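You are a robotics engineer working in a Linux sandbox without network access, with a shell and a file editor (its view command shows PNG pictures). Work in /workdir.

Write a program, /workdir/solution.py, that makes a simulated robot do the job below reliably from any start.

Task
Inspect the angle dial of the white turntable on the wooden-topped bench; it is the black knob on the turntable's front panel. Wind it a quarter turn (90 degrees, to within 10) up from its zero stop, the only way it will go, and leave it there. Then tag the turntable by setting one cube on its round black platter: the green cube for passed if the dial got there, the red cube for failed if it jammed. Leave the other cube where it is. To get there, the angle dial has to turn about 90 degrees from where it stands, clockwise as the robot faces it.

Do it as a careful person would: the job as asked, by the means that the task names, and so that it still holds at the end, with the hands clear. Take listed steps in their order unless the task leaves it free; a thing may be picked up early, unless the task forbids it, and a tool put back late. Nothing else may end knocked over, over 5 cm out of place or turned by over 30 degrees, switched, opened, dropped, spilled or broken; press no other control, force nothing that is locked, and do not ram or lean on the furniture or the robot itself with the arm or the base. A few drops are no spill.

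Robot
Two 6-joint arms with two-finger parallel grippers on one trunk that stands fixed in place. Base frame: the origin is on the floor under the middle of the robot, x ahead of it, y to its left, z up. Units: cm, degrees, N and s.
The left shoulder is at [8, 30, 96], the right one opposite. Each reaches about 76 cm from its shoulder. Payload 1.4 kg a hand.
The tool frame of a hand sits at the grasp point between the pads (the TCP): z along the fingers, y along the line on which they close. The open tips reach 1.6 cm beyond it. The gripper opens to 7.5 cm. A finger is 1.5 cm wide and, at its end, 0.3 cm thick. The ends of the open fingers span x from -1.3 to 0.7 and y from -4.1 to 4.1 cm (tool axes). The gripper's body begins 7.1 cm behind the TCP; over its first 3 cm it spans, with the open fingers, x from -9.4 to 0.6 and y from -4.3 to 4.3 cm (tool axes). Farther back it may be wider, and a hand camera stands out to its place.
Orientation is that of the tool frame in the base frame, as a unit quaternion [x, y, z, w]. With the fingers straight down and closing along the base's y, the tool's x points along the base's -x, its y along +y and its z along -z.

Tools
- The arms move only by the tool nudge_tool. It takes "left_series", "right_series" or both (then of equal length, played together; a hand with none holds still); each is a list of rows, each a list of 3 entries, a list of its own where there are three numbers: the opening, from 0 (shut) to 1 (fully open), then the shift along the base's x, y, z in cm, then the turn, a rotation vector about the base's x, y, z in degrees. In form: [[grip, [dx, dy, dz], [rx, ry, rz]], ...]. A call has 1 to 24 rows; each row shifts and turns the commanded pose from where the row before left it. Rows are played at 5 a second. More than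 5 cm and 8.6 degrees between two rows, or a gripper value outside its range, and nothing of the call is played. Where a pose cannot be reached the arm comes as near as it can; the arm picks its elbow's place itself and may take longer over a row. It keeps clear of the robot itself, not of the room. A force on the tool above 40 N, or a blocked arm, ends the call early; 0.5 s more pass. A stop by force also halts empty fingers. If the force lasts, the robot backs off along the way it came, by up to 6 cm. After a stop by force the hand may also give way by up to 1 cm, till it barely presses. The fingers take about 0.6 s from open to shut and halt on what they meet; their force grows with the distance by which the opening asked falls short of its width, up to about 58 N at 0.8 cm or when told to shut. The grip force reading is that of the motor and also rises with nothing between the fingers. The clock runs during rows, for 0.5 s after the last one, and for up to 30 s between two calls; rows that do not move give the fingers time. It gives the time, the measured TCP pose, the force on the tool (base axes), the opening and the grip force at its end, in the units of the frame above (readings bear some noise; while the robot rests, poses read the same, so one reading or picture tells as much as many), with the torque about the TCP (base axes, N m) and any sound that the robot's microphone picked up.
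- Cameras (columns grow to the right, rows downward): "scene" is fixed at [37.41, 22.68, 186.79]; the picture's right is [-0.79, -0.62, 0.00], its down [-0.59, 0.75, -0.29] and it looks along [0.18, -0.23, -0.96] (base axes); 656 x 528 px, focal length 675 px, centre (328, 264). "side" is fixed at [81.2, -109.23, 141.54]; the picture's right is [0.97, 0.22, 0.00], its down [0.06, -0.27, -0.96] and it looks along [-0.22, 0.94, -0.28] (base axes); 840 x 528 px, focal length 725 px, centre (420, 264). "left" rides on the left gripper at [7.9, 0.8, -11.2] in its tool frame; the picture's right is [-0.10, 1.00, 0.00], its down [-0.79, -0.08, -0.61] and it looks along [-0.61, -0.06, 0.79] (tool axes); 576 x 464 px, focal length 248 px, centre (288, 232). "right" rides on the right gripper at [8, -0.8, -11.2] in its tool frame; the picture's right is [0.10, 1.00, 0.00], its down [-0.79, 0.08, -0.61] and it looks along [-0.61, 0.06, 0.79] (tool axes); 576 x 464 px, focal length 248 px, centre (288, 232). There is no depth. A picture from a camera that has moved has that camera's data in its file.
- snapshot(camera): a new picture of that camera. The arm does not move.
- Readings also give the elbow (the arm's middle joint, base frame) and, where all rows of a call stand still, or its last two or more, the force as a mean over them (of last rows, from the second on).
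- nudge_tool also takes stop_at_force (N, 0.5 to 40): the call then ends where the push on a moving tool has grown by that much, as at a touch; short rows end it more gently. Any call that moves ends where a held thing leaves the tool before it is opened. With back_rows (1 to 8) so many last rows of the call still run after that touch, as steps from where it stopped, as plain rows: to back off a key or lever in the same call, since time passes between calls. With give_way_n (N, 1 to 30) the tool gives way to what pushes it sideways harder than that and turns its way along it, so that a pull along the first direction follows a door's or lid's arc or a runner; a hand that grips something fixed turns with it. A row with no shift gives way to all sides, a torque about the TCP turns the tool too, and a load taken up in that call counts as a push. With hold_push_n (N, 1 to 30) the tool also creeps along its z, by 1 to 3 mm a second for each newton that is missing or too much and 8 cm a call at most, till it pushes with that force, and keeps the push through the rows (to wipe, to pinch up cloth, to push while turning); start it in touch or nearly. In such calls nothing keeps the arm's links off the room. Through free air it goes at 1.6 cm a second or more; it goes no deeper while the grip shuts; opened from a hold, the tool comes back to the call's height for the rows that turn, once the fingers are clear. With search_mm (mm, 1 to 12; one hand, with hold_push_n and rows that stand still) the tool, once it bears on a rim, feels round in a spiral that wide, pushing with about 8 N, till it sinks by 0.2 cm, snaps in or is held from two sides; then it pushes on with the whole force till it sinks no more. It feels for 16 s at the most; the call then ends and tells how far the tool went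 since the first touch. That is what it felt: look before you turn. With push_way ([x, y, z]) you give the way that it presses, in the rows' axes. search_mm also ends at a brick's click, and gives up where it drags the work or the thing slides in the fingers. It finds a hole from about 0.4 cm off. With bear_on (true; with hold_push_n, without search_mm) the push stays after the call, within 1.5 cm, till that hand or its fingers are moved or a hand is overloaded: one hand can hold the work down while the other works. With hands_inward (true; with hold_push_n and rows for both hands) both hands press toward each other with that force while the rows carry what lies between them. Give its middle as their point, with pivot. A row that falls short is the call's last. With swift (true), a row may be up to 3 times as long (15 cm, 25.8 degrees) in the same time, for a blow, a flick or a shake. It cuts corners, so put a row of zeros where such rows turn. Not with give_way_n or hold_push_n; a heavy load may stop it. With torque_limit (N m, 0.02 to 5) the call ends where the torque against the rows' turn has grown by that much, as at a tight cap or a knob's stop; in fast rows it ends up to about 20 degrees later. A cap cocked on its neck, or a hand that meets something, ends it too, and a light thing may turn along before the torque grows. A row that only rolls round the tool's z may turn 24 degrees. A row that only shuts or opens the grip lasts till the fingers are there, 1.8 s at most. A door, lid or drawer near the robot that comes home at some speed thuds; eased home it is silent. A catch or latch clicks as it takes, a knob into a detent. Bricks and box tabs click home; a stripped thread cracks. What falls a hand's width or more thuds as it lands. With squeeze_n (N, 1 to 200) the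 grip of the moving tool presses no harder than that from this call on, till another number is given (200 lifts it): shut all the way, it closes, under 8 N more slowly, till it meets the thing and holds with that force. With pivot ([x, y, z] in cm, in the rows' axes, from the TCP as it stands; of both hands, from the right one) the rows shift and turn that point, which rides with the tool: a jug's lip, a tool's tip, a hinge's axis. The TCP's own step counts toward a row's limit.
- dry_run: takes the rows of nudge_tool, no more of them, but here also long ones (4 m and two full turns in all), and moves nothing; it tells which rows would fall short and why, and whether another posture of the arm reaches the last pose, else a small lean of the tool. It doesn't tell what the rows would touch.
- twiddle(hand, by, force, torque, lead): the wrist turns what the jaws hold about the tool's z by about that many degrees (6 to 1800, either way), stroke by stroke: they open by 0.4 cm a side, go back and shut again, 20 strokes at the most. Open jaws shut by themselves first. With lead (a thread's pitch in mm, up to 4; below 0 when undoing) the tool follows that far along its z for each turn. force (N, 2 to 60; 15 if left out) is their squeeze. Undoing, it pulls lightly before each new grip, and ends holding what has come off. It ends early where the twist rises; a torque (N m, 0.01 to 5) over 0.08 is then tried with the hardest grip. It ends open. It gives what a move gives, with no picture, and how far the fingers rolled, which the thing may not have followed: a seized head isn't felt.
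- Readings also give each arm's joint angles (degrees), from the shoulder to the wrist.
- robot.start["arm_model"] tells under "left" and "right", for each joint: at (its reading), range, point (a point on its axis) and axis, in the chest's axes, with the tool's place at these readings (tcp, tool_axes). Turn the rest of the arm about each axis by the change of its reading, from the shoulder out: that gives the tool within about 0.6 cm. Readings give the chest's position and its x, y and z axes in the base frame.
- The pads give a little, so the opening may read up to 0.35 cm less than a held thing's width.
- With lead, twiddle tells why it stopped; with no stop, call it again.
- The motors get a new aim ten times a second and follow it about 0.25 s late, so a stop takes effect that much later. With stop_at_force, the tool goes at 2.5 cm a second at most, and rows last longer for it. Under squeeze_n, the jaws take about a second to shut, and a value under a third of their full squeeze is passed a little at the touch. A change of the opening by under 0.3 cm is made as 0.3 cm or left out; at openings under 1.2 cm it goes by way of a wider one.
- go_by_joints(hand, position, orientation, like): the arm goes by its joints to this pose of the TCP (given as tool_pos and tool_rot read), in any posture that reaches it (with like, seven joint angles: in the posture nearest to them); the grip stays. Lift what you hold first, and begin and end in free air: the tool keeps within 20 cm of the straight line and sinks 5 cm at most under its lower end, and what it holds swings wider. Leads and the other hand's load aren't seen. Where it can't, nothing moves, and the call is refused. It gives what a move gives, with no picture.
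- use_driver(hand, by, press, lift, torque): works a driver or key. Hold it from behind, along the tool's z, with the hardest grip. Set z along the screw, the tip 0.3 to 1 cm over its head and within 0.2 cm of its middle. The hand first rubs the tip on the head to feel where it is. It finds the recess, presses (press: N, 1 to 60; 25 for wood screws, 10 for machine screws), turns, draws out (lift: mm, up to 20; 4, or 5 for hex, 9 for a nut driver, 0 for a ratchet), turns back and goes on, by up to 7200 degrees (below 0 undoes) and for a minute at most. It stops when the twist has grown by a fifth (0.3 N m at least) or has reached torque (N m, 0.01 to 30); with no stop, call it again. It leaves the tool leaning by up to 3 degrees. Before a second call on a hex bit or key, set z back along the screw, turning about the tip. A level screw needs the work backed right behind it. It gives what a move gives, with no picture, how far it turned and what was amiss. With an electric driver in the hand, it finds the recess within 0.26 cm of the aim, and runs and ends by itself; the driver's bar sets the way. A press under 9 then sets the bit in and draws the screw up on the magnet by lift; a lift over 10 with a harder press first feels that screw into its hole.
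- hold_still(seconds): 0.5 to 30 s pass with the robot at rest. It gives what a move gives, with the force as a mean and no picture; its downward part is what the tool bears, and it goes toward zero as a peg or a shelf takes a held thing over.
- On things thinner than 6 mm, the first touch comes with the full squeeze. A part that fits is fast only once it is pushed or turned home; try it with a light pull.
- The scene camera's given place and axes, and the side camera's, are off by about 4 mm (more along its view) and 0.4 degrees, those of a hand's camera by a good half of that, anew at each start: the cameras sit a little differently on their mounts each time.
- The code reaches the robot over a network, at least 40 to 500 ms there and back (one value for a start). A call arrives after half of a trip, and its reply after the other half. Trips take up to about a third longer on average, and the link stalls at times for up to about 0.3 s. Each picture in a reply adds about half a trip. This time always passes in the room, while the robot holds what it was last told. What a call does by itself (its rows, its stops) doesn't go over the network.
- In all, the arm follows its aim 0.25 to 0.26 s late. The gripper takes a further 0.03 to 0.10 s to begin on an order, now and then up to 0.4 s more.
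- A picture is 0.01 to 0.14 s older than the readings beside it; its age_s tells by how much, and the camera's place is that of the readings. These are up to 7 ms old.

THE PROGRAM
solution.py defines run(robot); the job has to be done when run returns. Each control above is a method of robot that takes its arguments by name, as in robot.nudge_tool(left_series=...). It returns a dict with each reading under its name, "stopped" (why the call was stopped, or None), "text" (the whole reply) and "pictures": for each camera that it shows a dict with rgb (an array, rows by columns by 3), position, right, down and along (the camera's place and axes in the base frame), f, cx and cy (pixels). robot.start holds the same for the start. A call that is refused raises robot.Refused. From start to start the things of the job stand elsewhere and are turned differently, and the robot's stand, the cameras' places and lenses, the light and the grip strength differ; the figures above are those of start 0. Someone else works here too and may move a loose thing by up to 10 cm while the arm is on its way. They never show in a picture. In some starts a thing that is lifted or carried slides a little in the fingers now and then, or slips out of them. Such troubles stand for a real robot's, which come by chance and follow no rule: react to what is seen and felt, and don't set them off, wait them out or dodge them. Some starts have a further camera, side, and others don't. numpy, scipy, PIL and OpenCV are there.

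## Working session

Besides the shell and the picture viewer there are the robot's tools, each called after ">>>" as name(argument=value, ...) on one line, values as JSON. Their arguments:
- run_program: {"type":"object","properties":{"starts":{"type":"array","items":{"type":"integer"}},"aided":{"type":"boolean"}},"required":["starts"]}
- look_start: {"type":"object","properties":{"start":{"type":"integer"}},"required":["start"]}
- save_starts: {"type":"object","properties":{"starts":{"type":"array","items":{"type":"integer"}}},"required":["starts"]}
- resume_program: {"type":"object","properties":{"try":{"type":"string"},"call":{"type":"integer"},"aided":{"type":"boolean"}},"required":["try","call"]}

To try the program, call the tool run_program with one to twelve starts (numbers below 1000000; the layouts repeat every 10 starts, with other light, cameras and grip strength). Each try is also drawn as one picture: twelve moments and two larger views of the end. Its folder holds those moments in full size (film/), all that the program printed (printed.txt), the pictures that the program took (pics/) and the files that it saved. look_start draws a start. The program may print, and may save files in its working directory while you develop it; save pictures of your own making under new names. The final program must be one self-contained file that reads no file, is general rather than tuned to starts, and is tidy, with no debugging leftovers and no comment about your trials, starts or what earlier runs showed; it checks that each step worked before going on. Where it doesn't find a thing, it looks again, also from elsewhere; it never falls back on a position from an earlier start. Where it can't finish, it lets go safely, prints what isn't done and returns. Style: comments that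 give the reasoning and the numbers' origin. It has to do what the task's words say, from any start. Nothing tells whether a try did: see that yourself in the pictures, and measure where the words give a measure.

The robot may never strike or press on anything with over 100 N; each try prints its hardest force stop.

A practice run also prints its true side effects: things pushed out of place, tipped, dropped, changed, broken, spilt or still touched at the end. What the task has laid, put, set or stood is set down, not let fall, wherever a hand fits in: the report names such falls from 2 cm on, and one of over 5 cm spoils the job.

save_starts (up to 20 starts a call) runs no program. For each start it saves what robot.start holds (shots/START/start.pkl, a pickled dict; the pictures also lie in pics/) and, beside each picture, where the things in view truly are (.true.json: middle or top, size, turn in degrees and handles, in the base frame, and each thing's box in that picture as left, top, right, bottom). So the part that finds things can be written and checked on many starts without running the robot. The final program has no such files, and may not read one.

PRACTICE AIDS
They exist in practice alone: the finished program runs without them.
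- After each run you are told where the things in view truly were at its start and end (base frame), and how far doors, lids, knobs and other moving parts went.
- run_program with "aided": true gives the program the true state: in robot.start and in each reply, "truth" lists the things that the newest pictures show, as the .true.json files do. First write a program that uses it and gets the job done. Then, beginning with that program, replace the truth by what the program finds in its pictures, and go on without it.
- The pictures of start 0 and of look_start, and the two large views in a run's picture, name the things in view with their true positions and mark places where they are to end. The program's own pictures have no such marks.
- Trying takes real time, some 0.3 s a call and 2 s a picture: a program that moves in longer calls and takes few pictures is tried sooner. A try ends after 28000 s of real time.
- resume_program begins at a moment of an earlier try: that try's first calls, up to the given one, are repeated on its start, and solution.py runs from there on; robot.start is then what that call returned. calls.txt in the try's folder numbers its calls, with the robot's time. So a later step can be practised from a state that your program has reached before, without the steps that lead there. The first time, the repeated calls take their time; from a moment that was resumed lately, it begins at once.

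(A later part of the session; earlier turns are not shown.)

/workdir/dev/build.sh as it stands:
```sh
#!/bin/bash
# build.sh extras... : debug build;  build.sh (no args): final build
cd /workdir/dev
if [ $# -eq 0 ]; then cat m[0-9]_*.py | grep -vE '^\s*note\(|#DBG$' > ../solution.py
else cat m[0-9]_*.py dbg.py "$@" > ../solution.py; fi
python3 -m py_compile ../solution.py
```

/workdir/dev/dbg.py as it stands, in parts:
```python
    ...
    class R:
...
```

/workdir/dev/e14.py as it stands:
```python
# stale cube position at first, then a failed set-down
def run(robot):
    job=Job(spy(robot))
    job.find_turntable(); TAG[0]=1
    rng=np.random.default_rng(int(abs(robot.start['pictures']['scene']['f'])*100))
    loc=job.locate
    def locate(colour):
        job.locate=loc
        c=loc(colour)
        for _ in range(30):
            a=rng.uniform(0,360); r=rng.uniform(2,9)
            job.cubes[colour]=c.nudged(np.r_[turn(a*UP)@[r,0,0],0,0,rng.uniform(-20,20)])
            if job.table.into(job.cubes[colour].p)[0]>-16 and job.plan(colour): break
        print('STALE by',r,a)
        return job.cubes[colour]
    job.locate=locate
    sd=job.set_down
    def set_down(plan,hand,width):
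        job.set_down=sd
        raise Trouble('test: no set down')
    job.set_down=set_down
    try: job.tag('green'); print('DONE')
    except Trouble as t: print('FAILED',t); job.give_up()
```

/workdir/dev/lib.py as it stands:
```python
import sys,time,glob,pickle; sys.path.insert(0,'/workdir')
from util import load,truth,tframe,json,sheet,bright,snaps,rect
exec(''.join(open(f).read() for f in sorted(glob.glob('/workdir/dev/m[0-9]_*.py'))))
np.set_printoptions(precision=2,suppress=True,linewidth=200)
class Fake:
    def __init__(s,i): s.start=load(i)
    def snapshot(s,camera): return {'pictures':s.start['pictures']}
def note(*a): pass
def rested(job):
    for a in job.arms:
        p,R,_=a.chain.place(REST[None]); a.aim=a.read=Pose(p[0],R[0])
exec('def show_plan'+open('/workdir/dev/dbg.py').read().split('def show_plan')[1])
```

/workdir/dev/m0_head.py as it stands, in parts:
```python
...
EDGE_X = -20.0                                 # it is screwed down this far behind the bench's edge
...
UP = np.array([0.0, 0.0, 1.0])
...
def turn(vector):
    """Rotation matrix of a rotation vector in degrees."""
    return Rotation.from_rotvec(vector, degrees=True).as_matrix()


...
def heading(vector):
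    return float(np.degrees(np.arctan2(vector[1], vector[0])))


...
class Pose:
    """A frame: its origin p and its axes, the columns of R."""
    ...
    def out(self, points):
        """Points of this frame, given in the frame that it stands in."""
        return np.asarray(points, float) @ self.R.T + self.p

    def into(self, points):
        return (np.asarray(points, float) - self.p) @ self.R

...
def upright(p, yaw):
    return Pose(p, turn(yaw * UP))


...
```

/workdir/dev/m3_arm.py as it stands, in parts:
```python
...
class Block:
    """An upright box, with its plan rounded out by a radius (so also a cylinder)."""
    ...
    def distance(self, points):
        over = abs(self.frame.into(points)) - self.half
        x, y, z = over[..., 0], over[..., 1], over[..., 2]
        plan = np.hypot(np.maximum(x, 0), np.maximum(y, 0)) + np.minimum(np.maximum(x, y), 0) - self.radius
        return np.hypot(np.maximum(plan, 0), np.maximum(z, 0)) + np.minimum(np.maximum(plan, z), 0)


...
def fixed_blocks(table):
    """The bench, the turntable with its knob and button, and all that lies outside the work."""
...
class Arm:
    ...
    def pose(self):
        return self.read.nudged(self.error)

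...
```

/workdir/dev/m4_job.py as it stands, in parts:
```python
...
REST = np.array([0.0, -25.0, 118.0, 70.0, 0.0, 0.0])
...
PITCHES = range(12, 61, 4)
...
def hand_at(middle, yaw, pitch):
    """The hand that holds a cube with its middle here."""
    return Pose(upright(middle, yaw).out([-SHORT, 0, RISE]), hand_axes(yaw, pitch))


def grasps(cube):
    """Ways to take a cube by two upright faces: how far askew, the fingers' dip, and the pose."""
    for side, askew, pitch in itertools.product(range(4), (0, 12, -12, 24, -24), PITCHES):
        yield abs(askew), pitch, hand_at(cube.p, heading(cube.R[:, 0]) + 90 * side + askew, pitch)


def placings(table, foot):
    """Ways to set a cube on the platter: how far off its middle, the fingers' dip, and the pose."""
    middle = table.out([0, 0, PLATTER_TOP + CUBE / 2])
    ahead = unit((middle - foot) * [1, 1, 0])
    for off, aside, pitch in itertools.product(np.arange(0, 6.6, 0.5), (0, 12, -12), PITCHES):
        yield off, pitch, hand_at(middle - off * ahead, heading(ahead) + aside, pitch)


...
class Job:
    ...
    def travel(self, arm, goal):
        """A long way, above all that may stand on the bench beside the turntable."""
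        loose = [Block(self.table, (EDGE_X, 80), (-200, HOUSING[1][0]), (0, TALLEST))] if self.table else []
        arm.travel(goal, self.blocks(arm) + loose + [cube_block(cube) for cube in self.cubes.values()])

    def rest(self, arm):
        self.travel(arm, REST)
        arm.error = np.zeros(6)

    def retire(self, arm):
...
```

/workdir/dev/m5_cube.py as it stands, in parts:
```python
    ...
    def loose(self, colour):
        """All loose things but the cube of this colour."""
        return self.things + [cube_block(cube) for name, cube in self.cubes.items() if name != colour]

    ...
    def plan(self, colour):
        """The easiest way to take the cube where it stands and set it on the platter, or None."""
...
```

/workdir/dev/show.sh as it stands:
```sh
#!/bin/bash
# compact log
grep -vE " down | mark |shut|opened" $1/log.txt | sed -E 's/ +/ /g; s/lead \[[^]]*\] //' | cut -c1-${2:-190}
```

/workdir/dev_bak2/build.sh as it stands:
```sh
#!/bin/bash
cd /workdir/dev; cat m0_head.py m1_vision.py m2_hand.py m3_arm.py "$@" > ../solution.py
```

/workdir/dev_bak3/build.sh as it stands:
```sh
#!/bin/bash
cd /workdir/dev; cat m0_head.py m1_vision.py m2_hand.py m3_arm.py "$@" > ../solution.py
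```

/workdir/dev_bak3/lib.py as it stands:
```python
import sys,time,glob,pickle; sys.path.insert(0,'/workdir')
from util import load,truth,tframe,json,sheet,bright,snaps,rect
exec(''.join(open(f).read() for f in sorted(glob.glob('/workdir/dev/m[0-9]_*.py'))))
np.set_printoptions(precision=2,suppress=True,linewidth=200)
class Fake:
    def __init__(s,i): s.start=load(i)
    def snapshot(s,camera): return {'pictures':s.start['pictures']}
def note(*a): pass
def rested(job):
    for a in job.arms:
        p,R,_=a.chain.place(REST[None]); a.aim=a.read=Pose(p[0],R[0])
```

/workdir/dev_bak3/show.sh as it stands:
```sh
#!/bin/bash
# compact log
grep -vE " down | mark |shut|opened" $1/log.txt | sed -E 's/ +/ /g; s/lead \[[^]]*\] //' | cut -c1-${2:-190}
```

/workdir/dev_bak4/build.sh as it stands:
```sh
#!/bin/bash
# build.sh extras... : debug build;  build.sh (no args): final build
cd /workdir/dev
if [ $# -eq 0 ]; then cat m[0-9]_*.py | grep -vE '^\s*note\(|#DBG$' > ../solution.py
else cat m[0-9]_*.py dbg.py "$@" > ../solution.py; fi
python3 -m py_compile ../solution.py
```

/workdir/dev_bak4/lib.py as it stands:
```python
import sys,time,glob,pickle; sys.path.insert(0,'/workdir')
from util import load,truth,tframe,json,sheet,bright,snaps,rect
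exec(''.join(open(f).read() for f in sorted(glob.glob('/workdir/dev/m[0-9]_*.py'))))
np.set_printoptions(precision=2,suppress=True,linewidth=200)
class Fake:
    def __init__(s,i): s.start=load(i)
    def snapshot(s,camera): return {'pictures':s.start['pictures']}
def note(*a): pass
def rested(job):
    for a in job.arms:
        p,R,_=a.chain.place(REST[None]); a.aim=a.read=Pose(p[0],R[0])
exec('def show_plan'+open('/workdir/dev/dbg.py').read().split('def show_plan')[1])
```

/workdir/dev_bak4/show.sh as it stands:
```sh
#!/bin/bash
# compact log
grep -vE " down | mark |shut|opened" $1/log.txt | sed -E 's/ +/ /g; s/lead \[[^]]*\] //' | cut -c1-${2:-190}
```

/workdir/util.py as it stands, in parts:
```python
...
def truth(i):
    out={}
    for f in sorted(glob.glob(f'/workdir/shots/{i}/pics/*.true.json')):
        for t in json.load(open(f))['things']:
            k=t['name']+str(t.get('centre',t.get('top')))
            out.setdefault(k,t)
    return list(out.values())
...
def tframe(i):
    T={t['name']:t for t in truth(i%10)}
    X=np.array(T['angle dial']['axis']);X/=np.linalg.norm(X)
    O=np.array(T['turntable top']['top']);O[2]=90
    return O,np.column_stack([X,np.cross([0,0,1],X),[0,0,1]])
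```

```bash
cd /workdir; python3 - <<'E'
p='dev/m4_job.py'
s=open(p).read()
old=s[s.index("def grasps(cube):"):s.index("def placings(")]
new='''def grasps(cube):
    """Ways to take a cube by two upright faces: how far askew, the fingers' dip, and the pose.

    Jaws that shut askew turn the cube square and push it away by up to 1 cm, so they go deeper.
    """
    for side, askew, pitch in itertools.product(range(4), (0, 12, -12, 24, -24), PITCHES):
        yaw = heading(cube.R[:, 0]) + 90 * side + askew
        yield abs(askew), pitch, hand_at(upright(cube.p, yaw).out([abs(askew) / 24, 0, 0]), yaw, pitch)


'''
s=s.replace(old,new)
open(p,'w').write(s)
E
cat > dev/t_disp.py <<'E'
exec(open('/workdir/dev/lib.py').read())
import builtins
print=lambda *a,**k:None
show_plan=lambda *a:None
rng=np.random.default_rng(1)
for i in map(int,sys.argv[1:]):
    job=Job(Fake(i)); O,R=tframe(i); T=job.table=Pose(O,R); rested(job)
    things=[t for t in truth(i) if 'size' in t and len(t['size'])==3]
    cubes=[t for t in things if t['name']=='cube']; cubes.sort(key=lambda t:-(np.array(t['centre'])-O)@R[:,1])
    job.things=[Block(upright(t['centre'],t['yaw']),*[(-s/2-m,s/2+m) for s,m in zip(t['size'],(.7,.7,.8))]) for t in things if t['name']!='cube']
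    job.cubes={c:upright(t['centre'],t['yaw']) for c,t in zip(('green','red'),cubes)}
    g=job.cubes['green']; res=[]; 
    while len(res)<25:
        d=turn(rng.uniform(0,360)*UP)@[10*np.sqrt(rng.uniform()),0,0]
        c=upright(g.p+d,rng.uniform(0,90))
        pts=c.out(np.array([(x,y,0) for x in(-2.5,0,2.5) for y in (-2.5,0,2.5)]))
        if min(b.distance(pts).min() for b in job.loose('green')+fixed_blocks(T)[1:])<0.3 or T.into(c.p)[0]<EDGE_X+3: continue
        job.cubes['green']=c; P=job.plan('green'); res.append((P is not None,T.into(c.p)[:2].round().tolist()))
    builtins.print(i,sum(r[0] for r in res),'of',len(res),[r[1] for r in res if not r[0]],flush=True)
E
(timeout 570 python3 dev/t_disp.py 1000 1001 1002 1003 1004 > /tmp/o0 &  timeout 570 python3 dev/t_disp.py 1005 1006 1007 1008 1009 > /tmp/o1; wait); cat /tmp/o0 /tmp/o1
```

```text
1000 24 of 25 [[-5.0, -16.0]]
1001 25 of 25 []
1002 24 of 25 [[-3.0, -17.0]]
1003 24 of 25 [[-5.0, -17.0]]
1004 23 of 25 [[-3.0, -17.0], [-8.0, -16.0]]
1005 24 of 25 [[-0.0, -16.0]]
1006 25 of 25 []
1007 25 of 25 []
1008 25 of 25 []
1009 24 of 25 [[-3.0, -18.0]]
```

```bash
cd /workdir; dev/build.sh e14.py
```

```text
(no output)
```

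>>> run_program(starts=[1020,1021,1022,1024,1025,1029], aided=true)

```text
start 1020: the program ran to its end; ended at 133 s after 83 calls; force stops 0; side effects: none; picture: runs/030_start1020/film.png
truly, at the start (base frame, cm): angle dial middle [60.0, 13.8, 93.1], turned to -0.0 degrees (shut 0.0, open 120.0); cube middle [62.0, -11.1, 92.5], turned 20.0 degrees; turntable top top [74.8, 6.0, 98.3], turned -180.0 degrees; cube middle [58.8, -26.0, 92.5], turned -180.0 degrees; battery pack middle [59.6, -36.0, 94.0], turned -87.0 degrees; turntable start button middle [61.3, -2.7, 93.8], slid to -0.0 (shut 0.0, open 0.2); battery charger middle [77.8, -30.0, 92.1], turned -90.0 degrees; kitchen scale middle [72.8, -57.0, 90.9], turned -88.0 degrees; turntable platter middle [74.8, 6.0, 97.8], turned to 0.0 degrees (shut 0.0, open 360.0)
truly, at the end (base frame, cm): angle dial middle [60.0, 13.8, 93.1], turned to -0.0 degrees (shut 0.0, open 120.0); cube middle [71.1, 4.0, 100.8], turned 15.0 degrees; turntable top top [74.8, 6.0, 98.3], turned -180.0 degrees; cube middle [58.8, -26.0, 92.5], turned -180.0 degrees; battery pack middle [59.6, -36.0, 94.0], turned -87.0 degrees
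truly, parts that move: angle dial turns from 0 (shut) to 120 (open) degrees: -0 at the start, -0 to -0 on the way, -0 at the end; turntable start button slides from 0 (shut) to 2 (open) mm: -0 at the start, -0 to -0 on the way, -0 at the end; turntable platter turns from 0 (shut) to 360 (open) degrees: 0 at the start, 0 to 0 on the way, 0 at the end; left instrument bench drawer slides from 0 (shut) to 415 (open) mm: 0 at the start, 0 to 0 on the way, 0 at the end; zero button slides from 0 (shut) to 2 (open) mm: -0 at the start, -0 to -0 on the way, -0 at the end; press lever turns from 0 (shut) to 90 (open) degrees: -0 at the start, -0 to -0 on the way, -0 at the end; force probe slides from 0 (shut) to 100 (open) mm: -0 at the start, -0 to -0 on the way, -0 at the end; force gauge switch turns from -18 (shut) to 18 (open) degrees: -18 at the start, -18 to -18 on the way, -18 at the end

start 1021: the program ran to its end; ended at 107 s after 78 calls; force stops 0; side effects: none; picture: runs/030_start1021/film.png
truly, at the start (base frame, cm): angle dial middle [48.6, -36.2, 93.1], turned to -0.0 degrees (shut 0.0, open 120.0); cube middle [32.1, -62.2, 92.5], turned 111.0 degrees; turntable top top [53.6, -52.2, 98.3], turned 135.0 degrees; cube middle [19.7, -68.0, 92.5], turned 135.0 degrees; turntable start button middle [37.9, -48.8, 93.8], slid to -0.0 (shut 0.0, open 0.2); battery pack middle [13.2, -75.6, 94.0], turned -132.0 degrees; battery charger middle [30.3, -79.8, 92.1], turned -135.0 degrees; turntable platter middle [53.6, -52.2, 97.8], turned to 0.0 degrees (shut 0.0, open 360.0); left instrument bench drawer middle [47.6, -57.6, 77.7], slid to 0.0 (shut 0.0, open 41.5); kitchen scale middle [7.6, -95.3, 90.9], turned -133.0 degrees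; battery charger cord middle [40.8, -89.9, 90.9]
truly, at the end (base frame, cm): angle dial middle [48.6, -36.2, 93.1], turned to -0.0 degrees (shut 0.0, open 120.0); cube middle [52.7, -52.5, 100.8], turned 155.0 degrees; turntable top top [53.6, -52.2, 98.3], turned 135.0 degrees; turntable start button middle [37.9, -48.8, 93.8], slid to -0.0 (shut 0.0, open 0.2); turntable platter middle [53.6, -52.2, 97.8], turned to -0.0 degrees (shut 0.0, open 360.0); cube middle [19.7, -68.0, 92.5], turned 135.0 degrees; left instrument bench drawer middle [47.6, -57.6, 77.7], slid to 0.0 (shut 0.0, open 41.5)
truly, parts that move: angle dial turns from 0 (shut) to 120 (open) degrees: -0 at the start, -0 to -0 on the way, -0 at the end; turntable start button slides from 0 (shut) to 2 (open) mm: -0 at the start, -0 to -0 on the way, -0 at the end; turntable platter turns from 0 (shut) to 360 (open) degrees: 0 at the start, 0 to 0 on the way, -0 at the end; left instrument bench drawer slides from 0 (shut) to 415 (open) mm: 0 at the start, 0 to 0 on the way, 0 at the end; zero button slides from 0 (shut) to 2 (open) mm: -0 at the start, -0 to -0 on the way, -0 at the end; press lever turns from 0 (shut) to 90 (open) degrees: -0 at the start, -0 to -0 on the way, -0 at the end; force probe slides from 0 (shut) to 100 (open) mm: -0 at the start, -0 to -0 on the way, -0 at the end; force gauge switch turns from -18 (shut) to 18 (open) degrees: -18 at the start, -18 to -18 on the way, -18 at the end

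start 1022: the program ran to its end; ended at 124 s after 80 calls; force stops 0; side effects: none; picture: runs/030_start1022/film.png
truly, at the start (base frame, cm): angle dial middle [50.0, 8.8, 93.1], turned to -0.0 degrees (shut 0.0, open 120.0); cube middle [56.4, -17.9, 92.5], turned 159.0 degrees; turntable top top [64.8, 1.0, 98.3], turned -180.0 degrees; cube middle [52.0, -27.0, 92.5], turned -180.0 degrees; battery pack middle [52.8, -37.0, 94.0], turned -87.0 degrees; turntable start button middle [51.3, -7.7, 93.8], slid to -0.0 (shut 0.0, open 0.2); battery charger middle [67.8, -35.0, 92.1], turned -90.0 degrees; force probe middle [69.2, 35.0, 113.0], slid to -0.0 (shut 0.0, open 10.0); force gauge switch middle [62.8, 37.2, 119.6], turned to -18.0 degrees (shut -18.0, open 18.0); turntable platter middle [64.8, 1.0, 97.8], turned to 0.0 degrees (shut 0.0, open 360.0); zero button middle [63.8, 32.9, 119.9], slid to -0.0 (shut 0.0, open 0.2); left instrument bench drawer middle [64.4, -7.1, 77.7], slid to 0.0 (shut 0.0, open 41.5); kitchen scale tare button middle [54.4, -67.8, 91.9], slid to -0.0 (shut 0.0, open 0.2)
truly, at the end (base frame, cm): angle dial middle [50.0, 8.8, 93.1], turned to -0.0 degrees (shut 0.0, open 120.0); cube middle [64.1, 1.2, 100.8], turned 106.0 degrees; turntable top top [64.8, 1.0, 98.3], turned -180.0 degrees; cube middle [52.0, -27.0, 92.5], turned -180.0 degrees; battery pack middle [52.8, -37.0, 94.0], turned -87.0 degrees; turntable start button middle [51.3, -7.7, 93.8], slid to -0.0 (shut 0.0, open 0.2); force gauge switch middle [62.8, 37.2, 119.6], turned to -18.0 degrees (shut -18.0, open 18.0); battery charger middle [67.8, -35.0, 92.1], turned -90.0 degrees; zero button middle [63.8, 32.9, 119.9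], slid to -0.0 (shut 0.0, open 0.2)
truly, parts that move: angle dial turns from 0 (shut) to 120 (open) degrees: -0 at the start, -0 to -0 on the way, -0 at the end; turntable start button slides from 0 (shut) to 2 (open) mm: -0 at the start, -0 to -0 on the way, -0 at the end; force probe slides from 0 (shut) to 100 (open) mm: -0 at the start, -0 to -0 on the way, -0 at the end; force gauge switch turns from -18 (shut) to 18 (open) degrees: -18 at the start, -18 to -18 on the way, -18 at the end; turntable platter turns from 0 (shut) to 360 (open) degrees: 0 at the start, 0 to 0 on the way, 0 at the end; zero button slides from 0 (shut) to 2 (open) mm: -0 at the start, -0 to -0 on the way, -0 at the end; left instrument bench drawer slides from 0 (shut) to 415 (open) mm: 0 at the start, 0 to 0 on the way, 0 at the end; kitchen scale tare button slides from 0 (shut) to 2 (open) mm: -0 at the start, -0 to -0 on the way, -0 at the end

start 1024: the program ran to its end; ended at 29 s after 14 calls; force stops 0; side effects: none; picture: runs/030_start1024/film.png
truly, at the start (base frame, cm): angle dial middle [50.0, 8.8, 93.1], turned to -0.0 degrees (shut 0.0, open 120.0); cube middle [56.4, -20.2, 92.5], turned 128.0 degrees; turntable top top [64.8, 1.0, 98.3], turned -180.0 degrees; cube middle [52.0, -27.7, 92.5], turned -180.0 degrees; battery pack middle [52.8, -37.7, 94.0], turned -87.0 degrees; turntable start button middle [51.3, -7.7, 93.8], slid to -0.0 (shut 0.0, open 0.2); battery charger middle [67.8, -35.0, 92.1], turned -90.0 degrees; force probe middle [69.2, 35.0, 113.0], slid to -0.0 (shut 0.0, open 10.0); turntable platter middle [64.8, 1.0, 97.8], turned to 0.0 degrees (shut 0.0, open 360.0); force gauge switch middle [62.8, 37.2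, 119.6], turned to -18.0 degrees (shut -18.0, open 18.0); zero button middle [63.8, 32.9, 119.9], slid to -0.0 (shut 0.0, open 0.2); left instrument bench drawer middle [64.4, -7.1, 77.7], slid to 0.0 (shut 0.0, open 41.5)
truly, at the end (base frame, cm): angle dial middle [50.0, 8.8, 93.1], turned to -0.0 degrees (shut 0.0, open 120.0); cube middle [56.4, -20.2, 92.5], turned 128.0 degrees; turntable top top [64.8, 1.0, 98.3], turned -180.0 degrees; cube middle [52.0, -27.7, 92.5], turned -180.0 degrees; battery pack middle [52.8, -37.7, 94.0], turned -87.0 degrees; turntable start button middle [51.3, -7.7, 93.8], slid to -0.0 (shut 0.0, open 0.2); force gauge switch middle [62.8, 37.2, 119.6], turned to -18.0 degrees (shut -18.0, open 18.0); zero button middle [63.8, 32.9, 119.9], slid to -0.0 (shut 0.0, open 0.2)
truly, parts that move: angle dial turns from 0 (shut) to 120 (open) degrees: -0 at the start, -0 to -0 on the way, -0 at the end; turntable start button slides from 0 (shut) to 2 (open) mm: -0 at the start, -0 to -0 on the way, -0 at the end; force probe slides from 0 (shut) to 100 (open) mm: -0 at the start, -0 to -0 on the way, -0 at the end; turntable platter turns from 0 (shut) to 360 (open) degrees: 0 at the start, 0 to 0 on the way, 0 at the end; force gauge switch turns from -18 (shut) to 18 (open) degrees: -18 at the start, -18 to -18 on the way, -18 at the end; zero button slides from 0 (shut) to 2 (open) mm: -0 at the start, -0 to -0 on the way, -0 at the end; left instrument bench drawer slides from 0 (shut) to 415 (open) mm: 0 at the start, 0 to 0 on the way, 0 at the end

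start 1025: the program ran to its end; ended at 123 s after 72 calls; force stops 0; side effects: cube green tipped; picture: runs/030_start1025/film.png
truly, at the start (base frame, cm): angle dial middle [48.6, -29.1, 93.1], turned to -0.0 degrees (shut 0.0, open 120.0); cube middle [34.2, -54.0, 92.5], turned -82.0 degrees; turntable top top [53.6, -45.1, 98.3], turned 135.0 degrees; turntable start button middle [37.9, -41.7, 93.8], slid to -0.0 (shut 0.0, open 0.2); left instrument bench drawer middle [47.6, -50.6, 77.7], slid to 0.0 (shut 0.0, open 41.5); cube middle [19.4, -56.2, 92.5], turned 135.0 degrees; turntable platter middle [53.6, -45.1, 97.8], turned to 0.0 degrees (shut 0.0, open 360.0); battery pack middle [12.9, -63.9, 94.0], turned -132.0 degrees; battery charger middle [30.3, -72.7, 92.1], turned -135.0 degrees
truly, at the end (base frame, cm): angle dial middle [48.6, -29.1, 93.1], turned to -0.0 degrees (shut 0.0, open 120.0); cube middle [54.3, -45.0, 100.8], turned -106.0 degrees; turntable top top [53.6, -45.1, 98.3], turned 135.0 degrees; turntable start button middle [37.9, -41.7, 93.8], slid to -0.0 (shut 0.0, open 0.2); cube middle [19.4, -56.2, 92.5], turned 135.0 degrees; turntable platter middle [53.6, -45.1, 97.8], turned to 0.0 degrees (shut 0.0, open 360.0); battery pack middle [12.9, -63.9, 94.0], turned -132.0 degrees; left instrument bench drawer middle [47.6, -50.6, 77.7], slid to 0.0 (shut 0.0, open 41.5); battery charger middle [30.3, -72.7, 92.1], turned -135.0 degrees
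truly, parts that move: angle dial turns from 0 (shut) to 120 (open) degrees: -0 at the start, -0 to -0 on the way, -0 at the end; turntable start button slides from 0 (shut) to 2 (open) mm: -0 at the start, -0 to -0 on the way, -0 at the end; left instrument bench drawer slides from 0 (shut) to 415 (open) mm: 0 at the start, 0 to 0 on the way, 0 at the end; turntable platter turns from 0 (shut) to 360 (open) degrees: 0 at the start, 0 to 0 on the way, 0 at the end; zero button slides from 0 (shut) to 2 (open) mm: -0 at the start, -0 to -0 on the way, -0 at the end; press lever turns from 0 (shut) to 90 (open) degrees: -0 at the start, -0 to -0 on the way, -0 at the end; force probe slides from 0 (shut) to 100 (open) mm: -0 at the start, -0 to -0 on the way, -0 at the end; force gauge switch turns from -18 (shut) to 18 (open) degrees: -18 at the start, -18 to -18 on the way, -18 at the end

start 1029: the program ran to its end; ended at 142 s after 80 calls; force stops 0; side effects: none; picture: runs/030_start1029/film.png
truly, at the start (base frame, cm): angle dial middle [60.0, 13.8, 93.1], turned to -0.0 degrees (shut 0.0, open 120.0); cube middle [64.1, -17.5, 92.5], turned 53.0 degrees; turntable top top [74.8, 6.0, 98.3], turned -180.0 degrees; cube middle [62.0, -28.5, 92.5], turned -180.0 degrees; battery pack middle [62.8, -38.5, 94.0], turned -87.0 degrees; turntable start button middle [61.3, -2.7, 93.8], slid to -0.0 (shut 0.0, open 0.2); battery charger middle [77.8, -30.0, 92.1], turned -90.0 degrees; kitchen scale middle [72.8, -57.0, 90.9], turned -88.0 degrees; turntable platter middle [74.8, 6.0, 97.8], turned to 0.0 degrees (shut 0.0, open 360.0)
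truly, at the end (base frame, cm): angle dial middle [60.0, 13.8, 93.1], turned to -0.0 degrees (shut 0.0, open 120.0); cube middle [70.2, 3.4, 100.8], turned 118.0 degrees; turntable top top [74.8, 6.0, 98.3], turned -180.0 degrees; cube middle [62.0, -28.5, 92.5], turned -180.0 degrees; battery pack middle [62.8, -38.5, 94.0], turned -87.0 degrees
truly, parts that move: angle dial turns from 0 (shut) to 120 (open) degrees: -0 at the start, -0 to -0 on the way, -0 at the end; turntable start button slides from 0 (shut) to 2 (open) mm: -0 at the start, -0 to -0 on the way, -0 at the end; turntable platter turns from 0 (shut) to 360 (open) degrees: 0 at the start, 0 to 0 on the way, 0 at the end; left instrument bench drawer slides from 0 (shut) to 415 (open) mm: 0 at the start, 0 to 0 on the way, 0 at the end; zero button slides from 0 (shut) to 2 (open) mm: -0 at the start, -0 to -0 on the way, -0 at the end; force probe slides from 0 (shut) to 100 (open) mm: -0 at the start, -0 to -0 on the way, -0 at the end; press lever turns from 0 (shut) to 90 (open) degrees: -0 at the start, -0 to -0 on the way, -0 at the end; force gauge switch turns from -18 (shut) to 18 (open) degrees: -18 at the start, -18 to -18 on the way, -18 at the end
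```

```bash
cd /workdir; dev/show.sh runs/030_start1024 200; echo; dev/show.sh runs/030_start1025 170 | grep -vE "settled|aligned|in hand|carry"; for s in 1020 1021 1022 1029; do echo $s; grep -E "STALE|Starting|not set|DONE|FAILED" runs/030_start$s/log.txt | cut -c1-150; done
```

```text
 true [([56.4, -20.2, 92.5], 128.0, 0), ([52.0, -27.7, 92.5], -180.0, 0)]
 true [([56.4, -20.2, 92.5], 128.0, 0), ([52.0, -27.7, 92.5], -180.0, 0)]
 survey ['green', 'red'] {'green': (array([ -8.48, -21.18, 2.5 ]), 38), 'red': (array([-12.92, -28.67, 2.5 ]), 0)} 6
plan right cost 36.1 cube [ -4.13 -23.28 2.5 ] yaw -24 pitch 48>43>32 w 7.5 shift [0. 0.] place [-3.35 -1.8 11.5 ] slack [28, 25, 38]
STALE by 4.835724859979505 334.29516103363284
plan right cost 36.1 cube [ -4.13 -23.28 2.5 ] yaw -24 pitch 48>43>32 w 7.5 shift [0. 0.] place [-3.35 -1.8 11.5 ] slack [28, 25, 38]
 16.1 r standoff p [ 57.69 -20.14 103.75] err [0. 0. 0. 0. 0. 0.] F [6.5 1.5 3.8] w 7.5 0.1 ([56.4, -20.2, 92.5], 128.0, 0)
 true [([56.4, -20.2, 92.5], 128.0, 0), ([52.0, -27.7, 92.5], -180.0, 0)]
 survey [] {'green': (array([ -4.13, -23.28, 2.5 ]), 43), 'red': (array([-12.92, -28.67, 2.5 ]), 0)} 8
 16.1 r aligned p [ 61.8 -21.48 103.9 ] err [ 4.11 -1.34 0.15 -0.99 1.61 4.66] F [6.5 1.5 3.8] w 7.5 0.1 ([56.4, -20.2, 92.5], 128.0, 0)
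Starting over with the cube, as the cube seems to have been moved.
FAILED the right arm was stopped on its way: it is held back
The right arm stays where it is, as the right arm was stopped on its way: it is held back.

 true [([34.2, -54.0, 92.5], -82.0, 0), ([19.4, -56.2, 92.5], 135.0, 0)]
 true [([34.2, -54.0, 92.5], -82.0, 0), ([19.4, -56.2, 92.5], 135.0, 0)]
 survey ['green', 'red'] {'green': (array([ -7.62, -19.96, 2.5 ]), 8), 'red': (array([-16.54, -31.96, 2.5 ]), 45)} 4
plan NONE
plan NONE
plan right cost 0.0 cube [-10.48 -25.31 2.5 ] yaw 35 pitch 40>40>40 w 7.5 shift [0. 0.] place [-0.72 -0.35 11.5 ] slack [36, 37, 46]
STALE by 6.066849036749217 197.64557871081604
plan right cost 0.0 cube [-10.48 -25.31 2.5 ] yaw 35 pitch 40>40>40 w 7.5 shift [0. 0.] place [-0.72 -0.35 11.5 ] slack [36, 37, 46]
 16.7 r standoff p [ 22.31 -54.93 102.2 ] err [0. 0. 0. 0. 0. 0.] F [ 1.5 -1.2 1.5] w 7.49 0.0 ([19.4, -56.2, 92.5], 135.0, 0)
 true [([34.2, -54.0, 92.5], -82.0, 0), ([19.4, -56.2, 92.5], 135.0, 0)]
 survey ['green'] {'green': (array([ -7.63, -19.97, 2.5 ]), 8), 'red': (array([-16.54, -31.96, 2.5 ]), 45)} 4
Starting over with the cube, as a cube has been moved.
 true [([34.2, -54.0, 92.5], -82.0, 0), ([19.4, -56.2, 92.5], 135.0, 0)]
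 survey ['green', 'red'] {'green': (array([ -7.61, -19.95, 2.5 ]), 8), 'red': (array([-16.54, -31.96, 2.5 ]), 45)} 4
plan right cost 7.9 cube [ -7.61 -19.95 2.5 ] yaw 52 pitch 56>50>48 w 7.5 shift [-0. -2.] place [-0.72 -0.35 11.5 ] slack [20, 33, 30]
 32.3 r standoff p [ 30.46 -54.47 103.13] err [0. 0. 0. 0. 0. 0.] F [-1.8 4.5 -2.6] w 7.49 0.0 ([34.2, -54.0, 92.5], -82.0, 0)
 true [([34.2, -54.0, 92.5], -82.0, 0), ([19.4, -56.2, 92.5], 135.0, 0)]
 survey ['green', 'red'] {'green': (array([ -7.63, -19.93, 2.5 ]), 9), 'red': (array([-16.55, -31.95, 2.5 ]), 45)} 4
 42.8 r gripped p [ 33.17 -54.3 93.37] err [-0.4 -0.18 0.03 -0.08 -0.01 0.84] F [ 0.3 -1.7 2.9] w 4.95 30.8 ([34.2, -54.0, 92.5], -82.0, 0)
Starting over with the cube, as test: no set down.
 [stopped] stopped in row 5 (right hand): the held thing left the tool; the comma [24.72, 30.0, 100.4] [33.01, -54.67, 100.35]
 [sound] [('heard', 'thud')]
The cube is not set down, as the arm did not get through its move: stopped in row 5 (right hand): the held thing left the tool; the commanded pose is now the measured one
 true [([41.4, -56.9, 92.7], -75.0, 87), ([19.4, -56.2, 92.5], 135.0, 0)]
 survey ['green', 'red'] {'green': (array([ -0.33, -17.07, 2.5 ]), 14), 'red': (array([-16.54, -31.96, 2.5 ]), 45)} 4
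plan right cost 0.8 cube [ -0.33 -17.07 2.5 ] yaw 59 pitch 40>40>40 w 7.5 shift [-0. -4.] place [-0.72 -0.35 11.5 ] slack [29, 31, 46]
 78.3 r standoff p [ 35.28 -58.3 102.1 ] err [0. 0. 0. 0. 0. 0.] F [ 0. 0.8 -0.1] w 7.49 0.0 ([41.4, -56.9, 92.7], -75.0, 87)
 true [([41.4, -56.9, 92.7], -75.0, 87), ([19.4, -56.2, 92.5], 135.0, 0)]
 survey ['green', 'red'] {'green': (array([ -0.34, -17.07, 2.5 ]), 14), 'red': (array([-16.53, -31.94, 2.5 ]), 45)} 4
 89.0 r gripped p [ 40.45 -57.34 93.29] err [-0.29 -0.24 -0.18 -2.72 2.27 -0.84] F [-2. 0.6 1.6] w 4.95 30.9 ([41.3, -56.9, 92.7], -75.0, 87)
 113.6 r eased p [ 53.5 -45.37 102.49] err [-0.29 -0.24 -0.18 -2.72 2.27 -0.84] F [ 2. -0.2 0.3] w 4.95 30.3 ([54.3, -45.1, 100.9], -106.0, 90)
 114.9 r released p [ 53.42 -45.26 102.36] err [-0.29 -0.24 -0.18 -2.72 2.27 -0.84] F [-1.5 -0.4 0. ] w 7.45 0.0 ([54.3, -45.0, 100.8], -106.0, 90)
 true [([54.3, -45.0, 100.8], -106.0, 90), ([19.4, -56.2, 92.5], 135.0, 0)]
 survey ['green', 'red'] {'green': (array([ 0.51, 0.53, 10.8 ]), -16), 'red': (array([-16.54, -31.96, 2.5 ]), 46)} 4
DONE
1020
STALE by 5.294144801075667 290.70483023053845
Starting over with the cube, as a cube has been moved.
Starting over with the cube, as test: no set down.
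DONE
1021
STALE by 6.213975212121328 272.0989641848852
Starting over with the cube, as a cube has been moved.
Starting over with the cube, as test: no set down.
DONE
1022
STALE by 4.522857673191955 359.2249939574228
Starting over with the cube, as the cube is not where it was seen from above.
Starting over with the cube, as test: no set down.
DONE
1029
STALE by 6.213975212121328 272.0989641848852
Starting over with the cube, as a cube has been moved.
Starting over with the cube, as test: no set down.
DONE
```

```bash
cd /workdir; tail -8 runs/030_start1024/calls.txt | cut -c1-400; python3 - <<'E'
import glob,re,numpy as np
for f in sorted(glob.glob('runs/*/log.txt')):
    L=open(f).read().split('\n')
    for i,l in enumerate(L):
        if l.startswith('plan ') and 'NONE' not in l: plan=re.search(r'yaw \S+ pitch \S+ w \S+',l); plan=plan.group(0) if plan else ''
        if 'gripped' in l: g=l[l.rindex('(['):] if '([' in l else ''
        if '[stopped]' in l and 'left the tool' in l:
            nxt=[m for m in L[i:] if m.strip().startswith('true')]
            print(f.split('/')[1],plan,'| grip',g,'| hand',l[l.rindex('['):],'|',nxt[0].strip()[:90] if nxt else '')
E
```

```text
7 16.7 s snapshot
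8 17.9 s nudge_tool
9 20.1 s nudge_tool
10 23.9 s nudge_tool
11 24.8 s nudge_tool
12 26.1 s nudge_tool
13 27.1 s nudge_tool
14 28.6 s nudge_tool
012_start66 yaw -20 pitch 16>16 w 7.5 | grip ([64.8, -26.1, 92.5], -20.0, 0) | hand [stopped] stopped in row 9 (right hand): the held thing left the tool; the commanded pose is now the measured one | 
012_start72 yaw 45 pitch 36>32 w 7.5 | grip ([57.1, -17.6, 92.5], 136.0, 0) | hand [stopped] stopped in row 11 (right hand): the held thing left the tool; the commanded pose is now the measured one | 
013_start72 yaw -20 pitch 12>16 w 7.5 | grip ([62.1, -16.2, 92.5], 160.0, 0) | hand [stopped] stopped in row 1 (right hand): the held thing left the tool; the commanded pose is now the measured one | 
014_start72 yaw -20 pitch 12>16 w 7.5 | grip ([62.1, -16.2, 92.5], 160.0, 0) | hand [stopped] stopped in row 8 (right hand): the held thing left the tool; the commanded pose is now the measured one | 
015_start89 yaw -25 pitch 12>12 w 7.5 | grip ([64.2, -17.5, 92.5], 65.0, 0) | hand [63.93, -17.37, 99.89] | true [([64.1, -17.3, 92.5], 73.0, 0), ([62.0, -28.5, 92.5], -180.0, 0)]
019_start115 yaw 54 pitch 56>50>48 w 7.5 | grip ([34.2, -54.0, 92.5], -82.0, 0) | hand [33.42, -54.47, 105.0] | true [([32.5, -51.1, 92.5], -130.0, 0), ([19.4, -56.2, 92.5], 135.0, 0)]
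019_start115 yaw 6 pitch 40>40>40 w 7.5 | grip ([32.5, -51.1, 92.5], -130.0, 0) | hand [30.37, -51.91, 99.75] | true [([30.5, -52.2, 92.5], -130.0, 0), ([19.4, -56.2, 92.5], 135.0, 0)]
025_start110 yaw 0 pitch 12>12>12 w 7.5 | grip ([58.8, -26.1, 92.5], -180.0, 0) | hand [61.97, -26.03, 97.22] | true [([62.0, -11.1, 92.5], 20.0, 0), ([59.8, -25.9, 92.5], -179.0, 0)]
025_start111 yaw -0 pitch 40>40>40 w 7.5 | grip ([19.8, -67.9, 92.5], 135.0, 0) | hand [19.16, -69.85, 100.17] | true [([32.1, -62.2, 92.5], 111.0, 0), ([20.1, -68.9, 92.5], 139.0, 0)]
025_start112 yaw -0 pitch 28>28>28 w 7.5 | grip ([52.0, -27.0, 92.5], -180.0, 0) | hand [53.5, -27.03, 98.72] | true [([56.4, -17.9, 92.5], 159.0, 0), ([52.5, -27.0, 92.5], -179.0, 0)]
029_start1012 yaw 44 pitch 36>36>32 w 7.5 | grip ([57.4, -17.3, 92.5], 133.0, 0) | hand [57.93, -14.04, 107.0] | true [([58.9, -34.2, 92.5], -60.0, 90), ([52.0, -27.0, 92.5], -180.0, 0)]
029_start1012 yaw -8 pitch 56>50>36 w 7.5 | grip ([59.7, -34.5, 92.5], 145.0, 90) | hand [56.25, -33.75, 100.36] | true [([56.5, -34.0, 92.5], -10.0, 90), ([52.0, -27.0, 92.5], -180.0, 0)]
030_start1025 yaw 52 pitch 56>50>48 w 7.5 | grip ([34.2, -54.0, 92.5], -82.0, 0) | hand [33.01, -54.67, 100.35] | true [([41.4, -56.9, 92.7], -75.0, 87), ([19.4, -56.2, 92.5], 135.0, 0)]
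```

View /workdir/runs/030_start1024/film.png

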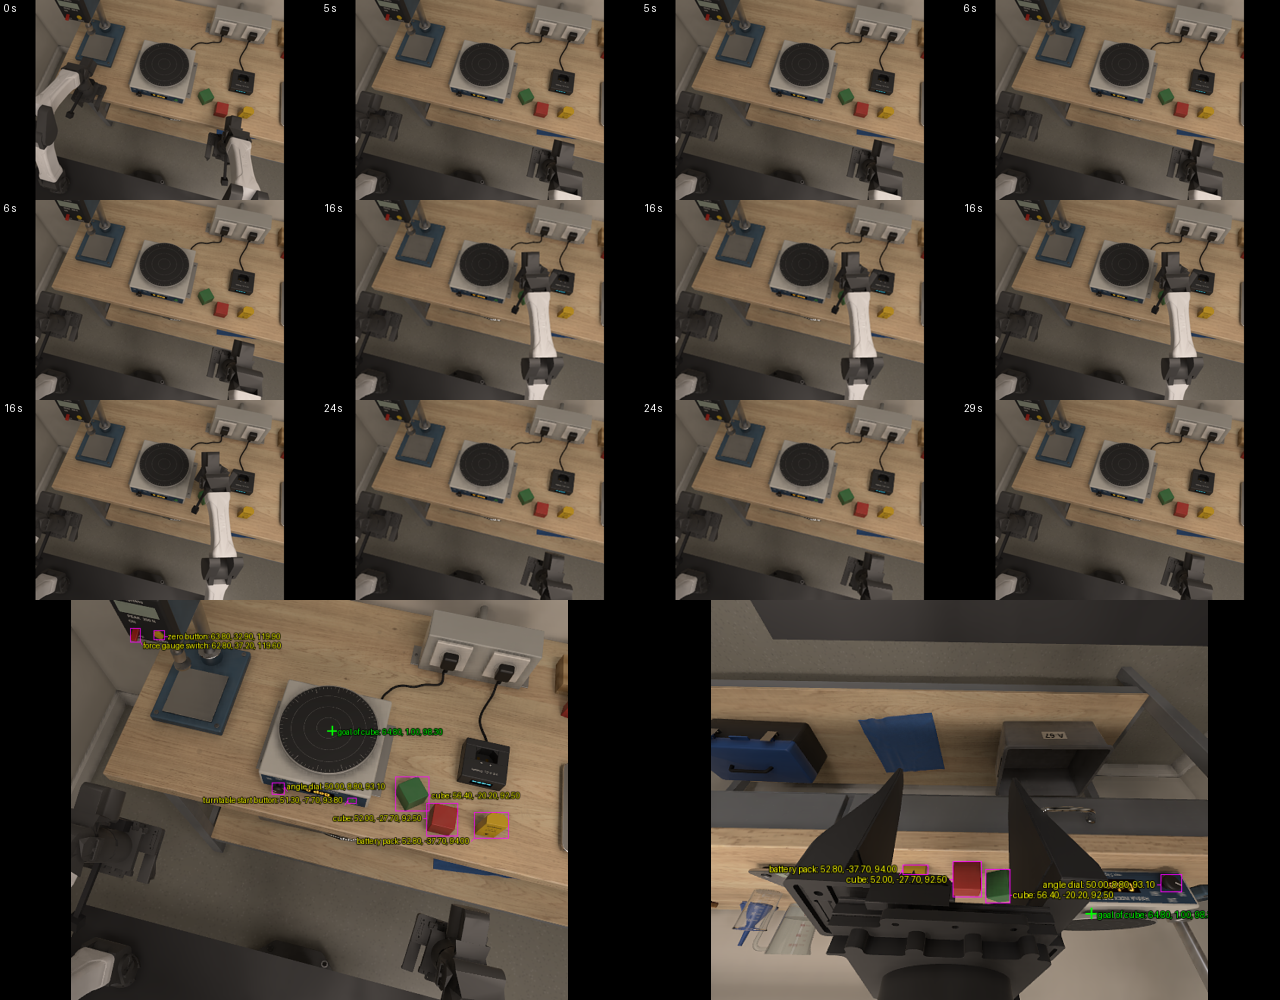

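```bash
cd /workdir; python3 - <<'E'
p='dev/m4_job.py'
s=open(p).read()
s=s.replace('''        self.travel(arm, REST)
        arm.error = np.zeros(6)
''','''        arm.error = np.zeros(6)         # a correction only holds near the pose where it was found
        self.travel(arm, REST)
''')
open(p,'w').write(s)
E
dev/build.sh; wc solution.py; awk 'length>120{print FILENAME": "FNR": "length}' solution.py; grep -nE "note\(|DBG|print\(|show_plan" solution.py; python3 -m pyflakes solution.py 2>&1 | head; python3 - <<'E'
import ast,re
src=open('/workdir/solution.py').read()
t=ast.parse(src)
names=set()
for n in ast.walk(t):
    if isinstance(n,(ast.FunctionDef,ast.ClassDef)): names.add(n.name)
for n in t.body:
    if isinstance(n,ast.Assign):
        for x in ast.walk(n.targets[0]):
            if isinstance(x,ast.Name): names.add(x.id)
for n in ast.walk(t):
    if isinstance(n,ast.Attribute) and isinstance(n.ctx,ast.Store): names.add(n.attr)
print([n for n in names if len(re.findall(r'\b'+n+r'\b',src))<2])
E
```

```text
 1385  8562 67257 solution.py
solution.py: 1224: 121
1132:        print(f"The dial {'got to' if reached else 'jammed at'} {angle:.0f} degrees.")
1149:                print(f"Backing off the dial, as {trouble}.")
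1334:                print(f"The cube is not set down, as {trouble}.")
1357:                print(f"Starting over with the cube, as {trouble}.")
1370:                print(f"The {arm.side} arm stays where it is, as {trouble}.")
1382:        print(f"The {colour} cube stands on the platter.")
1384:        print(f"Not done: {undone}, as {trouble}.")
python3.13: No module named pyflakes
['__matmul__']
```

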